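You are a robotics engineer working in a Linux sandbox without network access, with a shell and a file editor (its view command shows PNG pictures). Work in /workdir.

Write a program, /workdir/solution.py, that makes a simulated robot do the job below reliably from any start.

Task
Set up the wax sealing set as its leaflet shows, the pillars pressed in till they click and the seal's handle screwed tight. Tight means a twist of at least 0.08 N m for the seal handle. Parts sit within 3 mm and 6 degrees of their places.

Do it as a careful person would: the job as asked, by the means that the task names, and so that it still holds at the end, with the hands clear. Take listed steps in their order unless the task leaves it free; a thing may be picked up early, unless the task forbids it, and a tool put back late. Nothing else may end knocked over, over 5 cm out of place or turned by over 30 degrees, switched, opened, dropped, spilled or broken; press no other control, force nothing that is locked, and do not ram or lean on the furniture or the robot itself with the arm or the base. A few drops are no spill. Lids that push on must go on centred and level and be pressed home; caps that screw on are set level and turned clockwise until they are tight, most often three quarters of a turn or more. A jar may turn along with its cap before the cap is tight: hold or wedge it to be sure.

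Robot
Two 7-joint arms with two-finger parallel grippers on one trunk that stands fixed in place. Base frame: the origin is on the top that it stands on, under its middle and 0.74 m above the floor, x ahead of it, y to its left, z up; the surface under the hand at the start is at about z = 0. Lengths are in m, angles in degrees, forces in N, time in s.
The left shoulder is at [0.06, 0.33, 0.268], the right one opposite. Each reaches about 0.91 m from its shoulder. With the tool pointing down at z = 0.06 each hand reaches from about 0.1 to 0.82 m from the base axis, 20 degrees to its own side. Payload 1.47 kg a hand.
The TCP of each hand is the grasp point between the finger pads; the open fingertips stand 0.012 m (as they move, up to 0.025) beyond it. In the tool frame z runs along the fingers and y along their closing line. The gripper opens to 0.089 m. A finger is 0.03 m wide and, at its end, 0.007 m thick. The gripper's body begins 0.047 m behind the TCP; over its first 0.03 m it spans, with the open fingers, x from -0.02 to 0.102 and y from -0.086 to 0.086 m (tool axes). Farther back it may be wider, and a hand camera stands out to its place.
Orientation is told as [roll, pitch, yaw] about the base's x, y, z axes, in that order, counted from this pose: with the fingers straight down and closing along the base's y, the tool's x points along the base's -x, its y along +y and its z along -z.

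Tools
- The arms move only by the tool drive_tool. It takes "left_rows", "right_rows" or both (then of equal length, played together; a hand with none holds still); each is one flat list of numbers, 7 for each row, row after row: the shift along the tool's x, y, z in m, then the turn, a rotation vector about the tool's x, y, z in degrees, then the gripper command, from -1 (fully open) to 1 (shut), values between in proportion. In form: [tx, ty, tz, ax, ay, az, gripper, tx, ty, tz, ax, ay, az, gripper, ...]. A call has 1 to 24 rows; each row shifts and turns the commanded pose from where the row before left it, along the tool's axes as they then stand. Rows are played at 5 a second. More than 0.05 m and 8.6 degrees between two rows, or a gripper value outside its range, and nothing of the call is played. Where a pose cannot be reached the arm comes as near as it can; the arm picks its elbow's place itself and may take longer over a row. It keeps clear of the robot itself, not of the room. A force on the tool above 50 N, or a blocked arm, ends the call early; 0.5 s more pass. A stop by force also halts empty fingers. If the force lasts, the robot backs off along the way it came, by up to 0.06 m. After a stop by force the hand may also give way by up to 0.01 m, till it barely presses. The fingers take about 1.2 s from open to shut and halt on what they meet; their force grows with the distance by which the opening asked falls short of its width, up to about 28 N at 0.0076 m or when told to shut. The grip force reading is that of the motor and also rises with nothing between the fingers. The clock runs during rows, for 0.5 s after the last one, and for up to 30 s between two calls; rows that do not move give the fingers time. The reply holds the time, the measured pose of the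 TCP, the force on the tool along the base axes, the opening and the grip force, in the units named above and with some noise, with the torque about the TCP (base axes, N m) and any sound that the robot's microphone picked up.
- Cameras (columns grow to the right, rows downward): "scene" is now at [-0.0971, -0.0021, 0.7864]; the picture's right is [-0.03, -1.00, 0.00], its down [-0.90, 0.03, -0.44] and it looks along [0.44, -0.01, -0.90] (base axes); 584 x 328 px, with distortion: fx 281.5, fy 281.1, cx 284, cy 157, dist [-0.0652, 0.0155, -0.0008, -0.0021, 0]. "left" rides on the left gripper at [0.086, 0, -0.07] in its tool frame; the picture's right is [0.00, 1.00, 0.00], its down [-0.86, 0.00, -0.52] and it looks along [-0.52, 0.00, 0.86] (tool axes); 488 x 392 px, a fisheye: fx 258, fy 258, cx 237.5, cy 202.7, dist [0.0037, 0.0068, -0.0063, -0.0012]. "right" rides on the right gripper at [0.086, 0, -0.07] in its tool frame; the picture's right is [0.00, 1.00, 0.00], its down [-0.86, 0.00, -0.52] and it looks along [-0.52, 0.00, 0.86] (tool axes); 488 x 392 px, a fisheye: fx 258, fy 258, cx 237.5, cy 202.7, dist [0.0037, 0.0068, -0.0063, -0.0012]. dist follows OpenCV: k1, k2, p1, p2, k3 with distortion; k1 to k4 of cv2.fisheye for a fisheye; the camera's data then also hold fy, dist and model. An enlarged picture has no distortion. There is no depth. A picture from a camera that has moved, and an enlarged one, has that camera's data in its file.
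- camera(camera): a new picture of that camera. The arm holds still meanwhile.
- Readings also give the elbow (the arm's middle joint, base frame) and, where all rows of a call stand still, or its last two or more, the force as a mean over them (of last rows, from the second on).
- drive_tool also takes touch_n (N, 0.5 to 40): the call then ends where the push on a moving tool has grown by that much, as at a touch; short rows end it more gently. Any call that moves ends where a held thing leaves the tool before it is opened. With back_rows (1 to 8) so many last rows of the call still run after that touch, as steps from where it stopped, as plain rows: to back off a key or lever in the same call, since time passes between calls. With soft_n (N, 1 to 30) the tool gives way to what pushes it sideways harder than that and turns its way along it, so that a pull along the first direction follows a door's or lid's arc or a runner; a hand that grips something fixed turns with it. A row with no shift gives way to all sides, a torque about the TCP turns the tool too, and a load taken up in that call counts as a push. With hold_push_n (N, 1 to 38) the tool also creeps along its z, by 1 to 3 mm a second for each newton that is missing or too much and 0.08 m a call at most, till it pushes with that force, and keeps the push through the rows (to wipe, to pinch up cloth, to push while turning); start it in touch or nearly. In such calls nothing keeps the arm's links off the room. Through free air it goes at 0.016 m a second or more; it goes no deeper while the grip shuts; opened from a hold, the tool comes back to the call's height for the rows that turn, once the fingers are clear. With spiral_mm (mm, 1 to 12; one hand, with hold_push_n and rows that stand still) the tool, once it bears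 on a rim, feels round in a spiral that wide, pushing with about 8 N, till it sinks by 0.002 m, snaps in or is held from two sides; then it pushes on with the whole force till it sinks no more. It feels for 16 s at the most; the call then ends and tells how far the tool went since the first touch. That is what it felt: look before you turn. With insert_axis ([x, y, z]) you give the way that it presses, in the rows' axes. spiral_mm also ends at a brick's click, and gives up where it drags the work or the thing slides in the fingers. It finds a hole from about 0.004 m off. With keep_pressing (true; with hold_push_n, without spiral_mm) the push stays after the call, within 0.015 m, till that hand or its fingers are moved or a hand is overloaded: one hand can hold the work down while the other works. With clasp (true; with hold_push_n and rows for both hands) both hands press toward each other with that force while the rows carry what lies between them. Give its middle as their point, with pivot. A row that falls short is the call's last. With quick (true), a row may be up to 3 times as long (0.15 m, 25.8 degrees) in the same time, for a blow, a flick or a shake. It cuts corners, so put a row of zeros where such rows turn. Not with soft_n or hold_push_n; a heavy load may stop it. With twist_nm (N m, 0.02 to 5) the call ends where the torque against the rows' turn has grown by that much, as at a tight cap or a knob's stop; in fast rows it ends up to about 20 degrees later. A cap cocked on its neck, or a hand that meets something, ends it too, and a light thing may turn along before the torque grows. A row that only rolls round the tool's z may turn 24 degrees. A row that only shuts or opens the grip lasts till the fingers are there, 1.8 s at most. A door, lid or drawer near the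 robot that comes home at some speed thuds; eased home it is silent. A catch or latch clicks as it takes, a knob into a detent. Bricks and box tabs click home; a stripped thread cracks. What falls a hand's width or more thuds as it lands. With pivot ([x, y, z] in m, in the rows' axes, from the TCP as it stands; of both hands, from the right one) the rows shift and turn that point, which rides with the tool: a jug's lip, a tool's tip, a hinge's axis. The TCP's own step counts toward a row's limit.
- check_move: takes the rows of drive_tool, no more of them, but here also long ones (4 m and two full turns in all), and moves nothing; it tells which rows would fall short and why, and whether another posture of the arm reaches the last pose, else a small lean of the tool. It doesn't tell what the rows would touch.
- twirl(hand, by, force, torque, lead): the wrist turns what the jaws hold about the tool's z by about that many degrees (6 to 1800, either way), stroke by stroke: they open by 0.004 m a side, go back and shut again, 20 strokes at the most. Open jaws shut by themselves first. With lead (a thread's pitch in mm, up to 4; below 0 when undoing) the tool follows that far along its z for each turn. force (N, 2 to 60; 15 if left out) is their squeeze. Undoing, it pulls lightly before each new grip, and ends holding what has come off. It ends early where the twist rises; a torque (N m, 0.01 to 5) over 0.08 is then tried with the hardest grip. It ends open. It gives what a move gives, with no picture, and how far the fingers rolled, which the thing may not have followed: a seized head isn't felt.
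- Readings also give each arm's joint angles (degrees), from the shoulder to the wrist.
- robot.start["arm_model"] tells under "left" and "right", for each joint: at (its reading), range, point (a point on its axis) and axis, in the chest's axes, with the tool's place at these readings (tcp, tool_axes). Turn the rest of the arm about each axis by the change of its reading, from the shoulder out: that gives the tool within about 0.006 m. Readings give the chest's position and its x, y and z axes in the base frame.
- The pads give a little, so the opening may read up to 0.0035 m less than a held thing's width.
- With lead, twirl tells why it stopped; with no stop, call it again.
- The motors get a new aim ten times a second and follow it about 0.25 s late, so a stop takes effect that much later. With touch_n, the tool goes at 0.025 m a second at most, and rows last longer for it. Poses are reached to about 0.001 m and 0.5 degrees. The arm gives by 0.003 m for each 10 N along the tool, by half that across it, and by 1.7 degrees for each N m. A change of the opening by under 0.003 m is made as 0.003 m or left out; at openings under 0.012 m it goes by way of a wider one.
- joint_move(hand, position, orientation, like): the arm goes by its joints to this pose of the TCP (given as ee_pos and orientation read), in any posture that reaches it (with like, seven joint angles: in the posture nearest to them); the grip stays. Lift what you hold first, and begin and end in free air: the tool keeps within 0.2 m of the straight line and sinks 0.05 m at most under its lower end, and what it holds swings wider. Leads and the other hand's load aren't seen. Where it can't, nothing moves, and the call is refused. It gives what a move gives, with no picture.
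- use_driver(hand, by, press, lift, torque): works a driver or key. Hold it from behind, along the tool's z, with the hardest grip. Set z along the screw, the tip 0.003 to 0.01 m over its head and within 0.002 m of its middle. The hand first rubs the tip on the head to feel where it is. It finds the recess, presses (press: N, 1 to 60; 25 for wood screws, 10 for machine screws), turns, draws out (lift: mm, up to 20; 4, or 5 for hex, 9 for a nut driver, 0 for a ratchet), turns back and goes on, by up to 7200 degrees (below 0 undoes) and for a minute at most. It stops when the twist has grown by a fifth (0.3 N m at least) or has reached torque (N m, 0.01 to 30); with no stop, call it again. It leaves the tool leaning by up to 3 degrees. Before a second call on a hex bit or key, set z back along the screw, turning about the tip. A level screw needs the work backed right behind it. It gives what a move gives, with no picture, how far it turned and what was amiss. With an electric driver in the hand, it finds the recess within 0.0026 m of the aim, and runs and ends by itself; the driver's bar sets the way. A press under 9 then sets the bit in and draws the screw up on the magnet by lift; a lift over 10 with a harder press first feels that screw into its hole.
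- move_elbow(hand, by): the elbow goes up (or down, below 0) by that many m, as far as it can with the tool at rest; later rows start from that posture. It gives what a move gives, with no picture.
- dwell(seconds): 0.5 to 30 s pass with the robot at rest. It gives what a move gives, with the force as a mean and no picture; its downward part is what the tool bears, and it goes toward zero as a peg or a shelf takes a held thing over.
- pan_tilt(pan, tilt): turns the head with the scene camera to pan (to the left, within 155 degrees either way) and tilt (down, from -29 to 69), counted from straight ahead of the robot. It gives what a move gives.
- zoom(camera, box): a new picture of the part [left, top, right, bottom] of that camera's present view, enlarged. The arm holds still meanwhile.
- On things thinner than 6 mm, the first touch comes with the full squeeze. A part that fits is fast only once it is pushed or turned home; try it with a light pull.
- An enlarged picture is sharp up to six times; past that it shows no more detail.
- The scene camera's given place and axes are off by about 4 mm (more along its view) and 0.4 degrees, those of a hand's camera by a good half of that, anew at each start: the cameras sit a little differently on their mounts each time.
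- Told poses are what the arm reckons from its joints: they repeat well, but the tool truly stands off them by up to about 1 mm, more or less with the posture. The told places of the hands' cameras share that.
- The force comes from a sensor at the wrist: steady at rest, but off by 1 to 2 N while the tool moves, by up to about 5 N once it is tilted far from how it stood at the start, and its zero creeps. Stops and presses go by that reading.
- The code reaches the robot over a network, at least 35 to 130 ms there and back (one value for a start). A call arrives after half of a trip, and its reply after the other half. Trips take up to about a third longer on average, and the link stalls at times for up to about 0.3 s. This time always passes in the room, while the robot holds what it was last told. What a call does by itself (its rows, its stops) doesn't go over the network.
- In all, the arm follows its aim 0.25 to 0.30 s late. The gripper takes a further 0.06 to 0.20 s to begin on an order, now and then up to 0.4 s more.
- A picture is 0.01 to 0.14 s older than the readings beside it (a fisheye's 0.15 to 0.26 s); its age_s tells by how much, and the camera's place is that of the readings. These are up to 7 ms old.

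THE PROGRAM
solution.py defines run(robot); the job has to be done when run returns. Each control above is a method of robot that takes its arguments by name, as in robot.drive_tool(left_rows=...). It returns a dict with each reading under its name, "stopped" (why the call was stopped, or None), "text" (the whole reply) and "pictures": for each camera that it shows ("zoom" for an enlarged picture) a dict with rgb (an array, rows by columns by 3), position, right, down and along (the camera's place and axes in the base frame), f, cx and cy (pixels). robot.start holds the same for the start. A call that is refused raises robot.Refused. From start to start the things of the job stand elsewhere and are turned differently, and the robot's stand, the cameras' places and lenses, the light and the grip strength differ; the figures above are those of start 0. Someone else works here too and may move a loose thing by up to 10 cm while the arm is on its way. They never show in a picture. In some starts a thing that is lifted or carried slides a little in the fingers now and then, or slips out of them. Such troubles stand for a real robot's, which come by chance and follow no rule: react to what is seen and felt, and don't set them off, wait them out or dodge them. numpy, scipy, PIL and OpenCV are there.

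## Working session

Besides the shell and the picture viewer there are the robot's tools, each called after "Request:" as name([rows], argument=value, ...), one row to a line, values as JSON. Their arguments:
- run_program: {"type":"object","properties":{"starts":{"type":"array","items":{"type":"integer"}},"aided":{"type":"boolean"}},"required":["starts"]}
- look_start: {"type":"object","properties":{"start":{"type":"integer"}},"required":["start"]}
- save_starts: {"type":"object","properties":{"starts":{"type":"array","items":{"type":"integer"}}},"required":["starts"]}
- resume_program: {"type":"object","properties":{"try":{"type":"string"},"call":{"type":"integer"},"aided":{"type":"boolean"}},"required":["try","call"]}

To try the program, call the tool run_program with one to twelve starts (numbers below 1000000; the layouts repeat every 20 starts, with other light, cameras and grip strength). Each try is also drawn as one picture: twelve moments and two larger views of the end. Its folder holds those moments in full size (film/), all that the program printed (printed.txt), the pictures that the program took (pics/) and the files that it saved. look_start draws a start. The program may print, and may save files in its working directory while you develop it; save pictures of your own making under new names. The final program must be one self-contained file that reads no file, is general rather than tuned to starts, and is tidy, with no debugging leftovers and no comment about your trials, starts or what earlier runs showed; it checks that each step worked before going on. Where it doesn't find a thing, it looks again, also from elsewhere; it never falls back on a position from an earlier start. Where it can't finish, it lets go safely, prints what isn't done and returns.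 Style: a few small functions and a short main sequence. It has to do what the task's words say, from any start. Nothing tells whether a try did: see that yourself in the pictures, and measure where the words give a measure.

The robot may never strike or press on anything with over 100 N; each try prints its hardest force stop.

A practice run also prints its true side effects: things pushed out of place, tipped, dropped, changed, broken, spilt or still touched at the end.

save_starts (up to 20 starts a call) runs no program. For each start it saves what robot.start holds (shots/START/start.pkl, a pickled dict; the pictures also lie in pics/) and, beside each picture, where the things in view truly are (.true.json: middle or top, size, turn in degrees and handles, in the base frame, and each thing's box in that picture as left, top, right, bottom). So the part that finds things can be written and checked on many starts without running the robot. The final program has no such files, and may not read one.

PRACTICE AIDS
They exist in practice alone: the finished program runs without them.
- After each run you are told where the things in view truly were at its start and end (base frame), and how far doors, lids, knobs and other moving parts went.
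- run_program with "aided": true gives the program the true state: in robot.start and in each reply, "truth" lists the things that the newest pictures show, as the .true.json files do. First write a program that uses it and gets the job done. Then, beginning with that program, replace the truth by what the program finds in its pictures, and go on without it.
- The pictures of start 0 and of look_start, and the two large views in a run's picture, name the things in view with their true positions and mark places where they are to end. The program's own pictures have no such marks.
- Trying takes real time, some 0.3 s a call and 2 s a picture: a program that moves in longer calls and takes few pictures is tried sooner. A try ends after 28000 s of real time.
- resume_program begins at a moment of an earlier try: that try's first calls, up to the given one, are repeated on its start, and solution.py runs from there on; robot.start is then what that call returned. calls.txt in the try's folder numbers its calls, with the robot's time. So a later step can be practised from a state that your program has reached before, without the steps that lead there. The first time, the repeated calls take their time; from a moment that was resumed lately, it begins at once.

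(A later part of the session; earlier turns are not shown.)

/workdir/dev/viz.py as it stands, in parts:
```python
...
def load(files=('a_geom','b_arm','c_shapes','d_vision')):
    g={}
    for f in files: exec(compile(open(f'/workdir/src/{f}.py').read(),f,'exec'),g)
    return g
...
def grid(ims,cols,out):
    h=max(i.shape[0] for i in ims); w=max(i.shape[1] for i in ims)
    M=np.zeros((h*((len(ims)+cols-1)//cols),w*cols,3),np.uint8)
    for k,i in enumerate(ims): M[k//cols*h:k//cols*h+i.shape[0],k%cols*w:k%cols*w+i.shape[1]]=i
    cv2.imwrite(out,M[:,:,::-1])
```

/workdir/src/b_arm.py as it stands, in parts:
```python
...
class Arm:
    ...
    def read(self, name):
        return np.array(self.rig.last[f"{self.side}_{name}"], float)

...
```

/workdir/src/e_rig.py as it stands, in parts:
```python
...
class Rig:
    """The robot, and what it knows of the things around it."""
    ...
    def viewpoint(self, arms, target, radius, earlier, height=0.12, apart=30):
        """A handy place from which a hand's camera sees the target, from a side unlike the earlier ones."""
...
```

```bash
cd /workdir && wc -l src/*.py dev/*.py && cat src/a_geom.py src/b_arm.py
```

```text
   76 src/a_geom.py
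  132 src/b_arm.py
  115 src/c_shapes.py
   96 src/d_vision.py
  114 src/e_rig.py
   75 dev/base.py
   28 dev/collect.py
    8 dev/help.py
   14 dev/mont.py
   15 dev/rig0.py
   15 dev/t1.py
   19 dev/t2.py
   25 dev/t3.py
   17 dev/viz.py
   36 dev/x.py
  785 total
from functools import cache
from itertools import product

import cv2
import numpy as np
from scipy.spatial import ConvexHull
from scipy.spatial.transform import Rotation

X, Y, Z = np.eye(3)
DOWN = np.diag([-1.0, 1.0, -1.0])


class Trouble(Exception):
    """A step did not work out."""


# ---------------------------------------------------------------- geometry

def unit(v):
    return v / max(np.linalg.norm(v), 1e-12)


def spin(axis, degrees):
    return cv2.Rodrigues(unit(np.asarray(axis, float)) * np.radians(degrees))[0]


def pose(p=(0, 0, 0), R=np.eye(3)):
    T = np.eye(4)
    T[:3, :3], T[:3, 3] = R, p
    return T


def turn(axis, degrees):
    return pose(R=spin(axis, degrees))


def inverse(T):
    return pose(-T[:3, :3].T @ T[:3, 3], T[:3, :3].T)


def apply(T, points):
    return np.asarray(points) @ T[:3, :3].T + T[:3, 3]


def shifted(T, by):
    return pose(T[:3, 3] + by, T[:3, :3])


def rotvec(R):
    return Rotation.from_matrix(R).as_rotvec()


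def angle(a, b):
    return np.degrees(np.arctan2(np.linalg.norm(np.cross(a, b)), a @ b))


def swing(a, b):
    """The least rotation that takes direction a to direction b."""
    return spin(np.cross(a, b) + 1e-12 * X, angle(a, b))


def upright(p, yaw):
    """A tool pose with the fingers down; at yaw 0 its camera is on the robot's side."""
    return pose(p, spin(Z, yaw) @ DOWN)


def line(start, goal, step, roll_near=0.0):
    """Poses on the straight way to the goal; of the ways to roll there, the one nearest to roll_near."""
    lean = rotvec(swing(start[:3, 2], goal[:3, 2]))
    roll = np.degrees(rotvec(start[:3, :3].T @ cv2.Rodrigues(-lean)[0] @ goal[:3, :3])[2])
    roll += 360 * round((roll_near - roll) / 360)
    shift = goal[:3, 3] - start[:3, 3]
    n = int(max(np.linalg.norm(shift) / step, (abs(roll) + np.degrees(np.linalg.norm(lean))) / 8)) + 1
    return [pose(start[:3, 3] + s * shift, cv2.Rodrigues(s * lean)[0] @ start[:3, :3] @ spin(Z, s * roll))
            for s in np.arange(1, n + 1) / n]


# ---------------------------------------------------------------- arms

ELBOW_OUT = 0.385
OPEN = 0.089


class Arm:
    """One arm: its kinematics, and moves that keep the elbow up and in."""

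    def __init__(self, rig, side):
        self.rig, self.side, self.grip = rig, side, -1.0
        self.sign = 1 if side == "left" else -1
        start = rig.robot.start
        model = start["arm_model"][side]
        chest = pose(start["chest position"], np.transpose(start["chest axes"]))
        self.q0, self.limits = np.array(model["at"]), np.array(model["range"])
        self.points = apply(chest, model["point"])
        self.axes = np.array([unit(chest[:3, :3] @ a) for a in model["axis"]])
        self.tool0 = chest @ pose(model["tcp"], Rotation.from_matrix(np.transpose(model["tool_axes"])).as_matrix())
        self.load = None

    def read(self, name):
        return np.array(self.rig.last[f"{self.side}_{name}"], float)

    @property
    def tool(self):
        R = Rotation.from_euler("xyz", self.read("orientation"), degrees=True).as_matrix()
        return pose(self.read("ee_pos"), R @ DOWN)

    @property
    def shape(self):
        return hand_shape(round(1000 * float(self.read("grip_width"))))

    def forward(self, q):
        """Tool pose, and a point and the axis of each joint."""
        R, t, points, axes = np.eye(3), np.zeros(3), [], []
        for point, axis, change in zip(self.points, self.axes, np.radians(q - self.q0)):
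            points.append(R @ point + t)
            axes.append(R @ axis)
            R = R @ cv2.Rodrigues(axis * change)[0]
            t = points[-1] - R @ point
        return pose(t, R) @ self.tool0, np.array(points), np.array(axes)

    def follow(self, q, goal, rounds, free=np.ones(7)):
        """The least motion of the free joints to the goal, as the controller does it, and what is left over."""
        for _ in range(rounds):
            T, points, axes = self.forward(q)
            error = np.r_[goal[:3, 3] - T[:3, 3], cv2.Rodrigues(goal[:3, :3] @ T[:3, :3].T)[0].ravel()]
            if np.linalg.norm(error) < 3e-4:
                break
            J = np.vstack([np.cross(axes, T[:3, 3] - points).T, axes.T]) * free
            step = J.T @ np.linalg.solve(J @ J.T + 1e-5 * np.eye(6), error)
            q = q + np.degrees(step / max(1.0, np.abs(step).max() / 0.4))
        return q, np.linalg.norm(error)

    def slack(self, q):
        """Degrees left to the nearest joint limit; an elbow that stands out to the side counts alike."""
        elbow = self.forward(q)[1][3]
        return min((q - self.limits[:, 0]).min(), (self.limits[:, 1] - q).min(),
                   500 * (ELBOW_OUT - self.sign * elbow[1]))

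    def posture(self, goal):
        """Joint angles for a tool pose, or None where it is out of reach."""
        wrist = goal[:3, 3] - 0.2 * goal[:3, 2] - self.points[1]
        q = np.array([np.degrees(np.arctan2(wrist[1], wrist[0])) * self.axes[0, 2], -10, 0, 125, 0, 60, 0.0])
        now = self.forward(q)[0][:3, :3]
        left = (swing(now[:, 2], goal[:3, 2]) @ now).T @ goal[:3, :3]
        q[6] = np.degrees(np.arctan2(left[1, 0], left[0, 0])) * (self.axes[6] @ self.tool0[:3, 2])
        for q[2] in (0, 15, 30, 45):
            q, error = self.follow(q, goal, 14, np.arange(7) != 2)
            if error > 1e-3 or self.sign * self.forward(q)[1][3, 1] < ELBOW_OUT - 0.03:
                break
        q[6] = (q[6] + 180) % 360 - 180
        return q if error < 1e-3 and self.slack(q) > 2 else None

    def play(self, path, **options):
        """Drives through the poses, one row each."""
        rows, last = [], self.tool
        for T in path:
            step = inverse(last) @ T
            rows += [*step[:3, 3], *np.degrees(rotvec(step[:3, :3])), self.grip]
            last = T
        return self.rig.call("drive_tool", **{f"{self.side}_rows": [float(v) for v in rows]}, **options)

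    def rest(self, rows=1, **options):
        return self.play([self.tool] * rows, **options)

    def slide(self, goal, step=0.03):
        """A straight move that has to get there."""
        path = line(self.tool, goal, step)
        for i in range(0, len(path), 24):
            if self.play(path[i:i + 24])["stopped"]:
                raise Trouble(f"the {self.side} hand was stopped: {self.rig.last['stopped']}")
        if np.linalg.norm(self.tool[:3, 3] - goal[:3, 3]) > 0.006:
            raise Trouble(f"the {self.side} hand fell short of {goal[:3, 3].round(3)}")

    def route(self, start, goal):
        """The straight way to a reachable goal, with the wrist turning the way that its range allows."""
        roll = (self.posture(goal)[6] - self.read("joint angles")[6]) * (self.axes[6] @ self.tool0[:3, 2])
        return line(start, goal, 0.035, roll)

    def rearrange(self, goal):
        """Goes by the joints, into the preferred posture."""
        angles = Rotation.from_matrix(goal[:3, :3] @ DOWN).as_euler("xyz", degrees=True)
        self.rig.call("joint_move", hand=self.side, position=goal[:3, 3].tolist(), orientation=angles.tolist(),
                      like=self.posture(goal).tolist())

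    def sweep(self, goal):
        """A long move in free air: straight as far as the joints allow it, else by the joints."""
        for _ in range(8):
            q, path, good = self.read("joint angles"), self.route(self.tool, goal), 0
            for T in path[:24]:
                q, best = self.follow(q, T, 3)[0], self.posture(T)
                if self.slack(q) < 1 or best is not None and (abs(q[2] - best[2]) > 28 or self.slack(q) < min(8, self.slack(best) - 3)):
                    break
                good += 1
            if good and self.play(path[:good])["stopped"]:
                raise Trouble(f"the {self.side} hand was stopped: {self.rig.last['stopped']}")
            if good == len(path):
                break
            if good < 24:
                self.rearrange(next(T for T in path[good:] if self.posture(T) is not None))
        if np.linalg.norm(self.tool[:3, 3] - goal[:3, 3]) > 0.006:
            raise Trouble(f"the {self.side} hand fell short of {goal[:3, 3].round(3)}")

    def jaws(self, width):
        """Sets the opening; 0 squeezes. Gives the opening reached."""
        self.grip = float(np.clip(1 - 2 * width / OPEN, -1, 1))
        self.rest()
        return float(self.read("grip_width"))
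```

```bash
cd /workdir && cat src/c_shapes.py src/d_vision.py
```

```text
# ---------------------------------------------------------------- shapes (given in mm, kept in m)

def box(xs, ys, zs):
    return np.array([(x, y, z) for x in xs for y in ys for z in zs]) / 1000


def lathe(*profile, at=(0, 0), sides=32):
    """Points of a convex body turned about z from (radius, height) pairs."""
    turns = np.arange(sides) * 2 * np.pi / sides
    return np.array([(at[0] + r * np.cos(t), at[1] + r * np.sin(t), z) for r, z in profile for t in turns]) / 1000


def circle(radius, z, at=(0, 0)):
    return lathe((radius, z), at=at)


class Shape:
    """A thing made of coloured convex pieces, with outlines (marks) on its upper faces."""

    def __init__(self, pieces, marks=(), spacing=0.001):
        self.pieces = pieces
        self.corners = np.vstack([points for _, points in pieces])
        self.middle = (self.corners.min(0) + self.corners.max(0)) / 2
        self.radius = np.linalg.norm(self.corners - self.middle, axis=1).max()
        planes, edges = [], []
        for _, points in pieces:
            hull = ConvexHull(points)
            faces = hull.equations
            planes.append(np.unique(faces.round(7), axis=0))
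            for i, (triangle, others) in enumerate(zip(hull.simplices, hull.neighbors)):
                edges += [(*points[np.delete(triangle, k)], faces[i, :3], faces[j, :3])
                          for k, j in enumerate(others) if j > i and faces[i, :3] @ faces[j, :3] < 0.9999]
        edges += [(a, b, Z, Y * 0) for mark in marks for a, b in zip(mark, np.roll(mark, 1, 0))]
        self.planes = np.vstack(planes)
        self.starts = np.cumsum([0] + [len(p) for p in planes[:-1]])
        samples = []
        for a, b, left, right in edges:
            n = max(1, round(np.linalg.norm(b - a) / spacing))
            samples += [(a + (b - a) * (i + 0.5) / n, (b - a) / n, left, right) for i in range(n)]
        self.points, self.tangents, self.left, self.right = np.transpose(samples, (1, 0, 2))
        self.sharp = (self.left * self.right).sum(1) < 0.5

    def distance(self, points):
        """At least how far each point lies outside the shape."""
        heights = points @ self.planes[:, :3].T + self.planes[:, 3]
        return np.maximum.reduceat(heights, self.starts, axis=1).min(1)

    def hides(self, points, eye, margin):
        """Which of the points lie behind the shape, grown by the margin."""
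        near = points @ self.planes[:, :3].T + self.planes[:, 3] - margin
        far = self.planes[:, :3] @ eye + self.planes[:, 3] - margin
        crossing = near / (near - far + 1e-12)
        enter = np.maximum.reduceat(np.where(near > 0, np.where(far > 0, 2, crossing), 0), self.starts, axis=1)
        leave = np.minimum.reduceat(np.where((near <= 0) & (far > 0), crossing, 1), self.starts, axis=1)
        return (enter < leave).any(1)

    def outline(self, eye):
        """Points and tangents of the edges that an eye sees."""
        sight = eye - self.points
        left, right = (self.left * sight).sum(1) > 0, (self.right * sight).sum(1) > 0
        seen = np.flatnonzero((left != right) | (left & self.sharp))
        seen = seen[~self.hides(self.points[seen], eye, -1e-4)]
        return self.points[seen], self.tangents[seen]


WELL, POCKET = np.array([-34, 0]), np.array([58, 0])
HOLES = [np.array([x, y]) for x in (-32, 32) for y in (-19, 19)]
SQUARE = np.array([(-1, -1), (1, -1), (1, 1), (-1, 1)])
TO_X = spin(Y, 90).T

SLATE = Shape([("slate", box((-88, 88), (-45, 45), (0, 20)))],
              [circle(19.6, 20, WELL), np.c_[POCKET + 12.5 * SQUARE, [20] * 4] / 1000]
              + [circle(3.8, 20, WELL + hole) for hole in HOLES], spacing=0.003)
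TEA_LIGHT = Shape([("white", lathe((19, 0), (19, 16)))])
PILLAR = Shape([("brass", lathe((2.5, 0), (3.5, 1), (3.5, 9))), ("brass", lathe((6, 9), (6, 55))),
                ("brass", lathe((3.5, 55), (3.5, 61), (2.5, 62)))])
PLATE = Shape([("walnut", box((-42, 42), (-28, 28), (0, 8)))],
              [circle(15.2, 8)] + [circle(4, 8, hole) for hole in HOLES], spacing=0.002)
SPOON = Shape([("brass", lathe((7, 0), (14, 10))), ("brass", lathe((18.5, 10), (18.5, 12))),
               ("brass", box((17, 50), (-2.6, 2.6), (11, 13))),
               ("walnut", lathe((3.5, 48), (6, 53), (6, 93), (3.5, 98), at=(-13, 0)) @ TO_X)],
              [circle(13.3, 12)])
DIE = Shape([("brass", box((-12, 12), (-12, 12), (0, 14))), ("brass", lathe((3, 14), (3, 22), (2, 23)))])
HANDLE = Shape([("brass", lathe((7, 0), (7, 11))), ("red", lathe((7, 11), (5.75, 20))),
                ("red", lathe((5.75, 20), (11.5, 38), (12.5, 55), (11, 62), (6, 66)))])

BOARD = Shape([("green", box((-310, 310), (-120, 120), (0, 8))), ("beech", box((-290, -115), (46, 74), (8, 24))),
               ("beech", box((135, 185), (38, 82), (8, 24))), ("beech", lathe((3, 8), (3, 17), at=(240, -40), sides=8))],
              spacing=0.005)
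LEAFLET = Shape([("white", np.vstack([box((-210, 210), (0, 193), (0,)), box((-210, 210), (185, 193), (265,))]))], spacing=0.008)
TABLE = Shape([("wood", box((-1500, 1500), (-1500, 1500), (-500, 0)))], spacing=1)
TRUNK = Shape([("white", lathe((70, 0), (70, 340), at=(60, y), sides=12)) for y in (-330, 330)]
              + [("white", box((-130, 20), (-45, 45), (0, 900)))], spacing=1)


def tip_reach(width):
    """How far the fingertips stand beyond the TCP at this opening."""
    return np.sqrt(0.055 ** 2 - (width / 2 - 0.009) ** 2) - 0.0299


@cache
def hand_shape(width_mm):
    """The hand in its tool frame, and a cloud of points all over it."""
    w, tip = width_mm / 2, 1000 * tip_reach(width_mm / 1000)
    blocks = [((-22, 22), (-50, 50), (-80, -46)), ((-56, 38), (-50, 56), (-190, -80)), ((70, 102), (-16, 16), (-95, -58)),
              ((-45, 45), (-45, 45), (-290, -190))]
    for s in (-1, 1):
        blocks += [((-15.5, 15.5), (s * w, s * (w + 7)), (tip - 40, tip)), ((-8, 8), (s * (w + 7), s * (w + 14)), (tip - 40, tip - 8)),
                   ((-17, 17), (s * (w + 1), s * (w + 20)), (-46, tip - 38)), ((-8, 8), (s * w, s * (w + 43)), (-80, tip - 55))]
    shape = Shape([("black", box(*block)) for block in blocks], spacing=1)
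    cloud = [box(*[np.linspace(a, b, int(abs(b - a) / (5 - min(block[2]) / 10)) + 2) for a, b in block]) for block in blocks]
    shape.cloud = np.vstack(cloud)
    return shape


# ---------------------------------------------------------------- seeing

class View:
    """An enlarged picture with the pose of its camera."""

    def __init__(self, picture, mount=np.eye(4)):
        axes = Rotation.from_matrix(np.column_stack([picture[k] for k in ("right", "down", "along")]))
        self.told = pose(picture["position"], axes.as_matrix())
        self.camera = self.told @ mount
        self.f, self.centre = picture["f"], np.array([picture["cx"], picture["cy"]])
        self.rgb = cv2.GaussianBlur(picture["rgb"].astype(np.float32), (0, 0), 0.8)
        self.occluders = []

    def pixels(self, points):
        local = (points - self.camera[:3, 3]) @ self.camera[:3, :3]
        return self.f * local[..., :2] / local[..., 2:] + self.centre

    def sample(self, pixels, image=None):
        pixels = pixels.astype(np.float32)
        return cv2.remap(self.rgb if image is None else image, pixels[..., 0], pixels[..., 1],
                         cv2.INTER_LINEAR, borderValue=(np.nan,) * 3)

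    def edges(self, shape, T, reach):
        """For the shape's visible edge points: the way across the edge, how far that way (m)
        the picture has an edge within the reach, how clear that is, and the point's share."""
        eye = self.camera[:3, 3]
        points, tangents = shape.outline(apply(inverse(T), eye))
        points, tangents = apply(T, points), tangents @ T[:3, :3].T
        pixels = self.pixels(points)
        seen = ((pixels > 4) & (pixels < np.array(self.rgb.shape[1::-1]) - 5)).all(1)
        for other, place in self.occluders:
            seen &= ~other.hides(apply(inverse(place), points), apply(inverse(place), eye), 0.0012)
        if not seen.any():
            return np.zeros((0, 3)), np.zeros((0, 3)), *np.zeros((3, 0))
        points, tangents, pixels = points[seen], tangents[seen], pixels[seen]
        across = np.cross(points - eye, tangents)
        share = np.linalg.norm(across, axis=1)
        across /= share[:, None] + 1e-15
        normal = across @ self.camera[:3, :2]
        gain = self.f / ((points - eye) @ self.camera[:3, 2]) / np.linalg.norm(normal, axis=1)
        normal /= np.linalg.norm(normal, axis=1, keepdims=True)
        stride = max(1.0, reach * gain.mean() / 14)
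        n = int(reach * gain.mean() / stride) + 3
        steps = np.arange(-n, n + 1) * stride
        line = pixels[:, None] + steps[:, None] * normal[:, None]
        side = 1.5 * stride * normal[:, None, ::-1] * [1, -1]
        profile = sum(self.sample(line + k * side) for k in (-1, 0, 1)) / 3
        slope = np.nan_to_num(np.linalg.norm(profile[:, 2:] - profile[:, :-2], axis=2))
        before, here, after = slope[:, :-2], slope[:, 1:-1], slope[:, 2:]
        contrast = here / (np.nan_to_num(profile[:, 2:-2].mean(2)) + 40)
        clear = np.where((here >= before) & (here > after), contrast ** 2 / (contrast ** 2 + 0.1 ** 2), 0)
        offset = (steps[2:-2] + stride * (after - before) / (2 * (2 * here - before - after) + 1e-6)) / gain[:, None]
        best = np.arange(len(points)), np.argmax(clear * np.exp(-(offset / reach) ** 2), axis=1)
        return points, across, np.where(clear[best] > 0, offset[best], 0), clear[best], share


FREE = (0.02, 0.02, 0.02, 60, 60, 60)
LEVEL = (0.02, 0.02, 0.0005, 0.2, 0.2, 30)


def fit(shape, views, T, doubt=FREE, reaches=(0.004, 0.003, 0.002, 0.0015, 0.001, 0.0007, 0.0005), axes=np.eye(3),
        mount_doubt=None):
    """Moves a shape until its edges lie on those of the views. doubt (m, degrees, about the axes) ties
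    it to where it began; with mount_doubt the camera's mount is fitted too. Gives the pose and a score."""
    sigma = np.r_[doubt, mount_doubt or ()] * np.tile([1, 1, 1] + [np.pi / 180] * 3, 2 if mount_doubt else 1)
    moved = np.zeros(len(sigma))
    for reach in reaches:
        middle, rows, gaps, weights = apply(T, shape.middle), [], [], []
        for view in views:
            points, across, offset, clear, share = view.edges(shape, T, reach)
            row = [across @ axes, np.cross(points - middle, across) @ axes]
            if mount_doubt:
                eye, R = view.camera[:3, 3], view.camera[:3, :3]
                row += [-across @ R, -np.cross(points - eye, across) @ R]
            rows.append(np.hstack(row))
            gaps.append(offset)
            weights.append(40 * clear * share / (share.sum() + 1e-15))
        J, gaps, weights, step = np.vstack(rows), np.concatenate(gaps), np.concatenate(weights), moved * 0
        for scale in reach * np.array([1, 0.6, 0.4, 0.3]):
            JW = J.T * weights / (1 + ((gaps - J @ step) / scale) ** 2) ** 2 / scale ** 2
            step = np.linalg.solve(JW @ J + np.diag(sigma ** -2), JW @ gaps - moved / sigma ** 2)
        moved += step
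        R = cv2.Rodrigues(axes @ step[3:6])[0]
        T = pose(middle + axes @ step[:3] - R @ middle, R) @ T
        for view in views if mount_doubt else ():
            view.camera = view.camera @ pose(step[6:9], cv2.Rodrigues(step[9:])[0])
    return T, score(shape, views, T)


def score(shape, views, T, tolerance=0.0004):
    """The part of the shape's visible edges that the views bear out."""
    found = [view.edges(shape, T, 2 * tolerance)[2:] for view in views]
    return float(np.mean([(share * clear * np.exp(-(offset / tolerance) ** 2)).sum() / (share.sum() + 1e-15)
                          for offset, clear, share in found]))
```

```bash
cd /workdir && cat src/e_rig.py dev/collect.py dev/help.py dev/viz.py dev/build.sh
```

```text
# ---------------------------------------------------------------- the robot in its room

LENS = pose((0.086, 0, -0.07), np.column_stack([Y, unit(np.array([-0.854, 0, -0.52])), unit(np.array([-0.52, 0, 0.854]))]))


class Rig:
    """The robot, and what it knows of the things around it."""

    def __init__(self, robot):
        self.robot, self.last = robot, robot.start
        self.arms = [Arm(self, "left"), Arm(self, "right")]
        self.mounts = {name: np.eye(4) for name in ("scene", "left", "right")}
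        self.things = {"table": (TABLE, pose()), "trunk": (TRUNK, pose())}

    def call(self, name, **options):
        try:
            reply = getattr(self.robot, name)(**options)
        except self.robot.Refused as refusal:
            raise Trouble(f"{name} was refused: {refusal}") from refusal
        if "left_ee_pos" in reply:
            self.last = reply
        return reply

    def other(self, arm):
        return self.arms[arm is self.arms[0]]

    def clearance(self, points, skip=()):
        """How far the points keep from all known things, up to 0.03 m."""
        least = 0.03
        for name, (shape, T) in self.things.items():
            if name not in skip:
                local = apply(inverse(T), points)
                near = local[((local > shape.corners.min(0) - least) & (local < shape.corners.max(0) + least)).all(1)]
                least = min(least, shape.distance(near).min()) if len(near) else least
        return least

    def bulk(self, arm):
        """Points of the hand and its load, in the tool frame."""
        cloud = arm.shape.cloud
        return np.vstack([cloud, apply(arm.load[1], arm.load[0].points[::5])]) if arm.load else cloud

    def fits(self, arm, T, cloud, margin, skip=()):
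        """Whether the hand has room at this pose and the arm reaches it with ease."""
        if self.clearance(apply(T, cloud), skip) < margin:
            return False
        q = arm.posture(T)
        return q is not None and arm.slack(q) > 4 and abs(q[6]) < 160

    def travel(self, arm, goal):
        """Up, across and down to the goal, no higher than the things on the way ask for."""
        cloud, start = self.bulk(arm), arm.tool
        for height in np.arange(min(start[2, 3], goal[2, 3]), 0.5, 0.02):
            up, over = (shifted(T, max(0, height - T[2, 3]) * Z) for T in (start, goal))
            if arm.posture(over) is not None and all(self.clearance(apply(T, cloud)) > 0.012 for T in arm.route(up, over)):
                break
        else:
            raise Trouble(f"no free way for the {arm.side} hand to {goal[:3, 3].round(3)}")
        if up[2, 3] > start[2, 3]:
            arm.slide(up)
        arm.sweep(over)
        if over[2, 3] > goal[2, 3]:
            arm.slide(goal)

    def park(self, arm):
        home = upright((0.42, 0.38 * arm.sign, 0.40), 180)
        if np.linalg.norm(arm.tool[:3, 3] - home[:3, 3]) > 0.02:
            self.travel(arm, home)

    def picture(self, camera, points):
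        """An enlarged picture that holds the points."""
        lens = self.robot.start["pictures"][camera]
        if camera == "scene":
            where = self.head
        else:
            where = self.arms[camera == "right"].tool @ LENS
        local = apply(inverse(where), points)
        off = np.linalg.norm(local[:, :2], axis=1, keepdims=True) + 1e-9
        spread = off / local[:, 2:] if camera == "scene" else np.arctan2(off, local[:, 2:])
        pixels = lens["f"] * local[:, :2] / off * spread + [lens["cx"], lens["cy"]]
        middle, half = (pixels.max(0) + pixels.min(0)) / 2, np.maximum(np.ptp(pixels, axis=0) / 2, 36)
        size = lens["rgb"].shape[1::-1]
        corners = np.clip(np.r_[middle - half, middle + half], 0, np.tile(size, 2))
        pic = self.call("zoom", camera=camera, box=[int(v) for v in corners])["pictures"]["zoom"]
        self.raw = pic
        return View(pic, self.mounts[camera])

    def viewpoint(self, arms, target, radius, earlier, height=0.12, apart=30):
        """A handy place from which a hand's camera sees the target, from a side unlike the earlier ones."""
        options, steps = [], (0, -0.06, 0.06, -0.12, 0.12, 0.18)
        for (rank, arm), yaw in product(enumerate(arms), range(0, 360, 30)):
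            R = upright(target, yaw)[:3, :3]
            effort = 0.4 * rank + 0.1 * np.linalg.norm(rotvec(arm.tool[:3, :3].T @ R))
            options += [(effort + 4 * np.hypot(x, y) + 6 * z, pose(target + (x, y, height + z), R), arm)
                        for x, y, z in product(steps, steps[:-1], (0, 0.05, 0.1))]
        for _, T, arm in sorted(options, key=lambda option: option[0]):
            lens = T @ LENS
            sight = target - lens[:3, 3]
            if (T[0, 3] < 0.2 or min(np.hypot(*(T[:3, 3] - a.points[0])[:2]) for a in self.arms) < 0.23
                    or angle(sight, lens[:3, 2]) > 30 or angle(sight, -Z) > 42
                    or any(angle(sight, target - view.camera[:3, 3]) < apart for view in earlier)):
                continue
            rim = apply(inverse(T), target + lathe((700 * radius, 0), (0, 0), sides=8))
            if not arm.shape.hides(rim, LENS[:3, 3], -0.001).any() and self.fits(arm, T, self.bulk(arm), 0.015):
                return arm, T
        raise Trouble(f"no place to look at {target.round(3)} from")

    def look(self, arms, target, radius, earlier=(), **options):
        arm, T = self.viewpoint(arms, target, radius, earlier, **options)
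        self.park(self.other(arm))
        self.travel(arm, T)
        arm.rest()
        return arm, self.picture(arm.side, target + lathe((1000 * radius, 0), sides=8))

def run(robot):
    g=Rig(robot); L,R=g.arms
    g.things['board']=(BOARD,tpose(truth(g,'sealing project board')[0],BOARD))
    g.things['leaflet']=(LEAFLET,tpose(truth(g,'sealing leaflet')[0],LEAFLET))
    for i,t in enumerate(truth(g,'brass pillar')): g.things[f'p{i}']=(PILLAR,tpose(t,PILLAR))
    g.park(L); g.park(R)
    g.call('pan_tilt',pan=0,tilt=66)
    pic=g.call('camera',camera='scene')['pictures']['scene']; g.head=View(pic).told
    D={'truth':robot.start['truth'],'scene':[],'start':{k:v for k,v in robot.start.items() if k not in('pictures',)}}
    for ys in [(-580,20),(-60,520)]:
        g.picture('scene',box((70,480),ys,(10,))); D['scene'].append(g.raw)
    c=np.array(truth(g,'slate foot')[0]['centre'])+0.01*Z
    for arm in (L,R):
        vs=[]; D['cal'+arm.side]=[]
        for k in range(3):
            try:
                a,v=g.look([arm],c,0.11,vs,height=0.16,apart=28); vs.append(v); D['cal'+arm.side].append(g.raw)
            except Trouble as e: print('TROUBLE cal',e)
    jobs=[(truth(g,n)[0]['centre'],n,r) for n,r in [('seal handle',0.05),('seal die',0.04),('melting spoon',0.075),('tea light',0.04),('stove plate',0.06)]]
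    jobs.append((np.mean([t['centre'] for t in truth(g,'brass pillar')],0),'rack',0.1))
    for c,n,r in jobs:
        c=np.array(c); vs=[]; D[n]=[]
        arms=sorted(g.arms,key=lambda a:abs(np.linalg.norm((c-a.points[0])[:2])-0.4))
        for k in range(2):
            try:
                a,v=g.look(arms,c,r,vs); vs.append(v); D[n].append((a.side,g.raw)); arms=[a,g.other(a)]
            except Trouble as e: print('TROUBLE',n,e)
    save(D,'D')
import pickle
def save(pic,name): pickle.dump(pic,open(name+'.pkl','wb'))
def st(a,tag=''):
    L=a.rig.last; h=a.side
    print(h,tag,L['time_s'],L[h+'_ee_pos'],L[h+'_orientation'],L[h+'_joint angles'],L[h+'_elbow'],L[h+'_grip_width'],L[h+'_wrist_force'],(L['stopped'] or '')[:90])
def truth(rig,name): return [t for t in rig.robot.start['truth'] if t['name']==name]
def tpose(t,sh):
    R=spin(Z,t['yaw']); return pose(np.array(t['centre'])-R@sh.middle,R)
import pickle, numpy as np, cv2
def load(files=('a_geom','b_arm','c_shapes','d_vision')):
    g={}
    for f in files: exec(compile(open(f'/workdir/src/{f}.py').read(),f,'exec'),g)
    return g
def overlay(S,view,shape,T,scale=2,im=None,col=(0,255,255)):
    if im is None: im=cv2.resize(np.clip(view.rgb,0,255).astype(np.uint8),None,fx=scale,fy=scale,interpolation=cv2.INTER_CUBIC)
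    pts,across,off,clear,share=view.edges(shape,T,0.001)
    for p,o,c in zip(view.pixels(pts),off,clear):
        good=c>0.3 and abs(o)<0.0003
        cv2.circle(im,tuple(np.round(((p+0.5)*scale-0.5)*8).astype(int).tolist()),8,col if good else (255,0,255),-1,cv2.LINE_AA,3)
    return im
def grid(ims,cols,out):
    h=max(i.shape[0] for i in ims); w=max(i.shape[1] for i in ims)
    M=np.zeros((h*((len(ims)+cols-1)//cols),w*cols,3),np.uint8)
    for k,i in enumerate(ims): M[k//cols*h:k//cols*h+i.shape[0],k%cols*w:k%cols*w+i.shape[1]]=i
    cv2.imwrite(out,M[:,:,::-1])
#!/bin/bash
cd /workdir; cat src/[a-e]_*.py dev/help.py "$@" > solution.py; python3 -c "import ast;ast.parse(open('solution.py').read())"
```

View /workdir/start0/pics/000_scene.png

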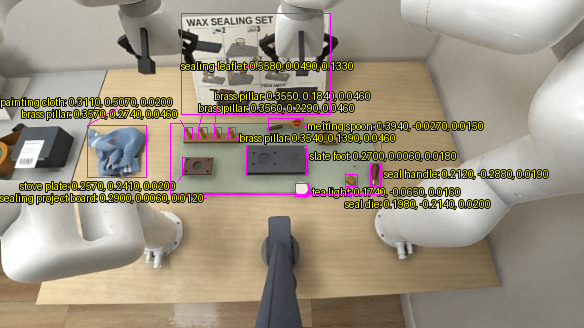

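```bash
cd /workdir && python3 - <<'E'
s=open('src/c_shapes.py').read()
s=s.replace('''    blocks = [((-22, 22), (-50, 50), (-80, -46)), ((-56, 38), (-50, 56), (-190, -80)), ((70, 102), (-16, 16), (-95, -58)),
              ((-45, 45), (-45, 45), (-290, -190))]''','''    blocks = [((70, 102), (-16, 16), (-95, -58)), ((-22, 22), (-50, 50), (-80, -46)), ((-56, 38), (-50, 56), (-190, -80)),
              ((-45, 45), (-45, 45), (-290, -190))]''')
s=s.replace('for block in blocks], spacing=1)\n    cloud','for block in blocks[1:]], spacing=1)\n    cloud')
open('src/c_shapes.py','w').write(s)
E
cat > dev/t4.py <<'E'
import sys; sys.path.insert(0,'dev')
from viz import *
import time, json
S=load(('a_geom','b_arm','c_shapes','d_vision','e_rig')); globals().update(S)
for n in (1,2,9):
    class Rb: start=pickle.load(open(f'shots/{n}/start.pkl','rb'))
    g=Rig(Rb)
    tr=json.load(open(f'shots/{n}/pics/000_scene.true.json'))
    tr=tr if isinstance(tr,list) else tr['things']
    for t in tr:
        if t['name'] in('seal handle','seal die','tea light','slate foot'):
            t0=time.time()
            try:
                a,T=g.viewpoint(g.arms,np.array(t['centre']),0.04,[]); print(n,t['name'],a.side,T[:3,3].round(3),round(time.time()-t0,2))
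            except Trouble as e: print(n,t['name'],e)
E
python3 dev/t4.py
```

```text
1 slate foot left [ 0.312 -0.04   0.138] 0.02
1 tea light left [ 0.207 -0.002  0.136] 0.01
1 seal die left [ 0.224 -0.168  0.19 ] 0.02
1 seal handle left [ 0.331 -0.304  0.135] 0.03
2 slate foot left [0.303 0.017 0.138] 0.01
2 tea light left [ 0.222 -0.035  0.133] 0.01
2 seal die left [ 0.312 -0.301  0.135] 0.01
2 seal handle left [ 0.219 -0.141  0.139] 0.01
9 slate foot left [ 0.297 -0.146  0.138] 0.01
9 tea light left [ 0.228 -0.172  0.182] 0.02
9 seal die left [ 0.262 -0.198  0.19 ] 0.02
9 seal handle right [ 0.236 -0.536  0.131] 0.12
```

```bash
cd /workdir && dev/build.sh dev/collect.py
```

```text
(no output)
```

Request:
run_program(starts=[1,2,9], aided=true)

```text
start 1: the program ran to its end; ended at 177 s after 109 calls; force stops 0; side effects: none; picture: runs/013_start1/film.png
truly, at the start (base frame, m): slate foot middle [0.312, -0.04, 0.018], turned 83.0 degrees; tea light middle [0.207, -0.002, 0.016], turned -116.0 degrees; stove plate middle [0.206, 0.187, 0.02], turned -89.0 degrees; melting spoon middle [0.312, -0.246, 0.023], turned -89.0 degrees; seal die middle [0.164, -0.288, 0.02], turned -121.0 degrees; brass pillar middle [0.305, 0.224, 0.046], turned -89.0 degrees; brass pillar middle [0.306, 0.179, 0.046], turned -89.0 degrees; brass pillar middle [0.306, 0.134, 0.046], turned -89.0 degrees; brass pillar middle [0.307, 0.089, 0.046], turned -89.0 degrees; seal handle middle [0.271, -0.364, 0.015], turned -32.0 degrees; sealing leaflet middle [0.513, 0.015, 0.133], turned -88.0 degrees; sealing project board middle [0.249, -0.047, 0.012], turned -89.0 degrees; painting cloth middle [0.261, 0.457, 0.02], its own corners [[0.243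, 0.454, 0.001], [0.202, 0.376, 0.007], [0.306, 0.427, 0.001], [0.356, 0.563, 0.018]], 29% lying open
truly, at the end (base frame, m): slate foot middle [0.312, -0.04, 0.018], turned 83.0 degrees; tea light middle [0.207, -0.002, 0.016], turned -116.0 degrees; stove plate middle [0.206, 0.187, 0.02], turned -89.0 degrees; melting spoon middle [0.312, -0.246, 0.023], turned -89.0 degrees; seal die middle [0.164, -0.288, 0.02], turned -121.0 degrees; brass pillar middle [0.305, 0.224, 0.046], turned -89.0 degrees; brass pillar middle [0.306, 0.179, 0.046], turned -89.0 degrees; brass pillar middle [0.306, 0.134, 0.046], turned -89.0 degrees; brass pillar middle [0.307, 0.089, 0.046], turned -89.0 degrees; seal handle middle [0.271, -0.364, 0.015], turned -32.0 degrees; sealing leaflet middle [0.513, 0.015, 0.133], turned -88.0 degrees; sealing project board middle [0.249, -0.047, 0.012], turned -89.0 degrees; painting cloth middle [0.261, 0.457, 0.02], its own corners [[0.243, 0.454, 0.001], [0.202, 0.376, 0.007], [0.306, 0.427, 0.001], [0.356, 0.563, 0.018]], 29% lying open

start 2: the program ran to its end; ended at 142 s after 96 calls; force stops 0; side effects: none; picture: runs/013_start2/film.png
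truly, at the start (base frame, m): slate foot middle [0.303, 0.017, 0.018], turned 141.0 degrees; tea light middle [0.162, -0.035, 0.013], turned -47.0 degrees; stove plate middle [0.254, 0.26, 0.02], turned -90.0 degrees; melting spoon middle [0.338, -0.187, 0.015], turned -46.0 degrees; seal die middle [0.312, -0.301, 0.015], turned -153.0 degrees; brass pillar middle [0.354, 0.296, 0.046], turned -90.0 degrees; brass pillar middle [0.354, 0.251, 0.046], turned -90.0 degrees; brass pillar middle [0.354, 0.206, 0.046], turned -90.0 degrees; brass pillar middle [0.354, 0.161, 0.046], turned -90.0 degrees; seal handle middle [0.219, -0.201, 0.019], turned -29.0 degrees; sealing leaflet middle [0.534, 0.008, 0.133], turned -92.0 degrees; sealing project board middle [0.294, 0.026, 0.012], turned -90.0 degrees; painting cloth middle [0.311, 0.507, 0.02], its own corners [[0.293, 0.504, 0.001], [0.252, 0.426, 0.007], [0.356, 0.477, 0.001], [0.406, 0.613, 0.018]], 29% lying open
truly, at the end (base frame, m): slate foot middle [0.303, 0.017, 0.018], turned 141.0 degrees; tea light middle [0.162, -0.035, 0.013], turned -47.0 degrees; stove plate middle [0.254, 0.26, 0.02], turned -90.0 degrees; melting spoon middle [0.338, -0.187, 0.015], turned -46.0 degrees; seal die middle [0.312, -0.301, 0.015], turned -153.0 degrees; brass pillar middle [0.354, 0.296, 0.046], turned -90.0 degrees; brass pillar middle [0.354, 0.251, 0.046], turned -90.0 degrees; brass pillar middle [0.354, 0.206, 0.046], turned -90.0 degrees; brass pillar middle [0.354, 0.161, 0.046], turned -90.0 degrees; seal handle middle [0.219, -0.201, 0.019], turned -29.0 degrees; sealing project board middle [0.294, 0.026, 0.012], turned -90.0 degrees; sealing leaflet middle [0.534, 0.008, 0.133], turned -92.0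 degrees; painting cloth middle [0.311, 0.507, 0.02], its own corners [[0.293, 0.504, 0.001], [0.252, 0.426, 0.007], [0.356, 0.477, 0.001], [0.406, 0.613, 0.018]], 29% lying open

start 9: the program ran to its end; ended at 154 s after 92 calls; force stops 0; side effects: none; picture: runs/013_start9/film.png
truly, at the start (base frame, m): slate foot middle [0.297, -0.146, 0.018], turned 67.0 degrees; tea light middle [0.108, -0.172, 0.012], turned 127.0 degrees; stove plate middle [0.204, 0.11, 0.02], turned -90.0 degrees; melting spoon middle [0.372, -0.319, 0.009], turned -93.0 degrees; seal die middle [0.202, -0.318, 0.02], turned 99.0 degrees; brass pillar middle [0.304, 0.146, 0.046], turned -90.0 degrees; brass pillar middle [0.304, 0.101, 0.046], turned -90.0 degrees; brass pillar middle [0.304, 0.056, 0.046], turned -90.0 degrees; brass pillar middle [0.304, 0.011, 0.046], turned -90.0 degrees; seal handle middle [0.236, -0.476, 0.011], turned 141.0 degrees; sealing leaflet middle [0.519, -0.089, 0.133], turned -91.0 degrees; sealing project board middle [0.244, -0.124, 0.012], turned -90.0 degrees
truly, at the end (base frame, m): slate foot middle [0.297, -0.146, 0.018], turned 67.0 degrees; tea light middle [0.108, -0.172, 0.012], turned 127.0 degrees; stove plate middle [0.204, 0.11, 0.02], turned -90.0 degrees; melting spoon middle [0.372, -0.319, 0.009], turned -93.0 degrees; seal die middle [0.202, -0.318, 0.02], turned 99.0 degrees; brass pillar middle [0.304, 0.146, 0.046], turned -90.0 degrees; brass pillar middle [0.304, 0.101, 0.046], turned -90.0 degrees; brass pillar middle [0.304, 0.056, 0.046], turned -90.0 degrees; brass pillar middle [0.304, 0.011, 0.046], turned -90.0 degrees; seal handle middle [0.236, -0.476, 0.011], turned 141.0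 degrees; sealing project board middle [0.244, -0.124, 0.012], turned -90.0 degrees; sealing leaflet middle [0.519, -0.089, 0.133], turned -91.0 degrees; painting cloth middle [0.261, 0.357, 0.02], its own corners [[0.243, 0.354, 0.001], [0.202, 0.276, 0.007], [0.306, 0.327, 0.001], [0.355, 0.463, 0.018]], 29% lying open
```

```bash
cd /workdir && cat runs/013_start*/printed.txt; python3 - <<'E'
import sys; sys.path.insert(0,'dev')
from viz import *
ims=[]
for n in (1,2,9):
    D=pickle.load(open(f'runs/013_start{n}/D.pkl','rb'))
    for k in ('seal handle','melting spoon'):
        for side,p in D[k]: ims.append(p['rgb'])
grid(ims,4,'/tmp/a.png')
E
```

```text
(no output)
```

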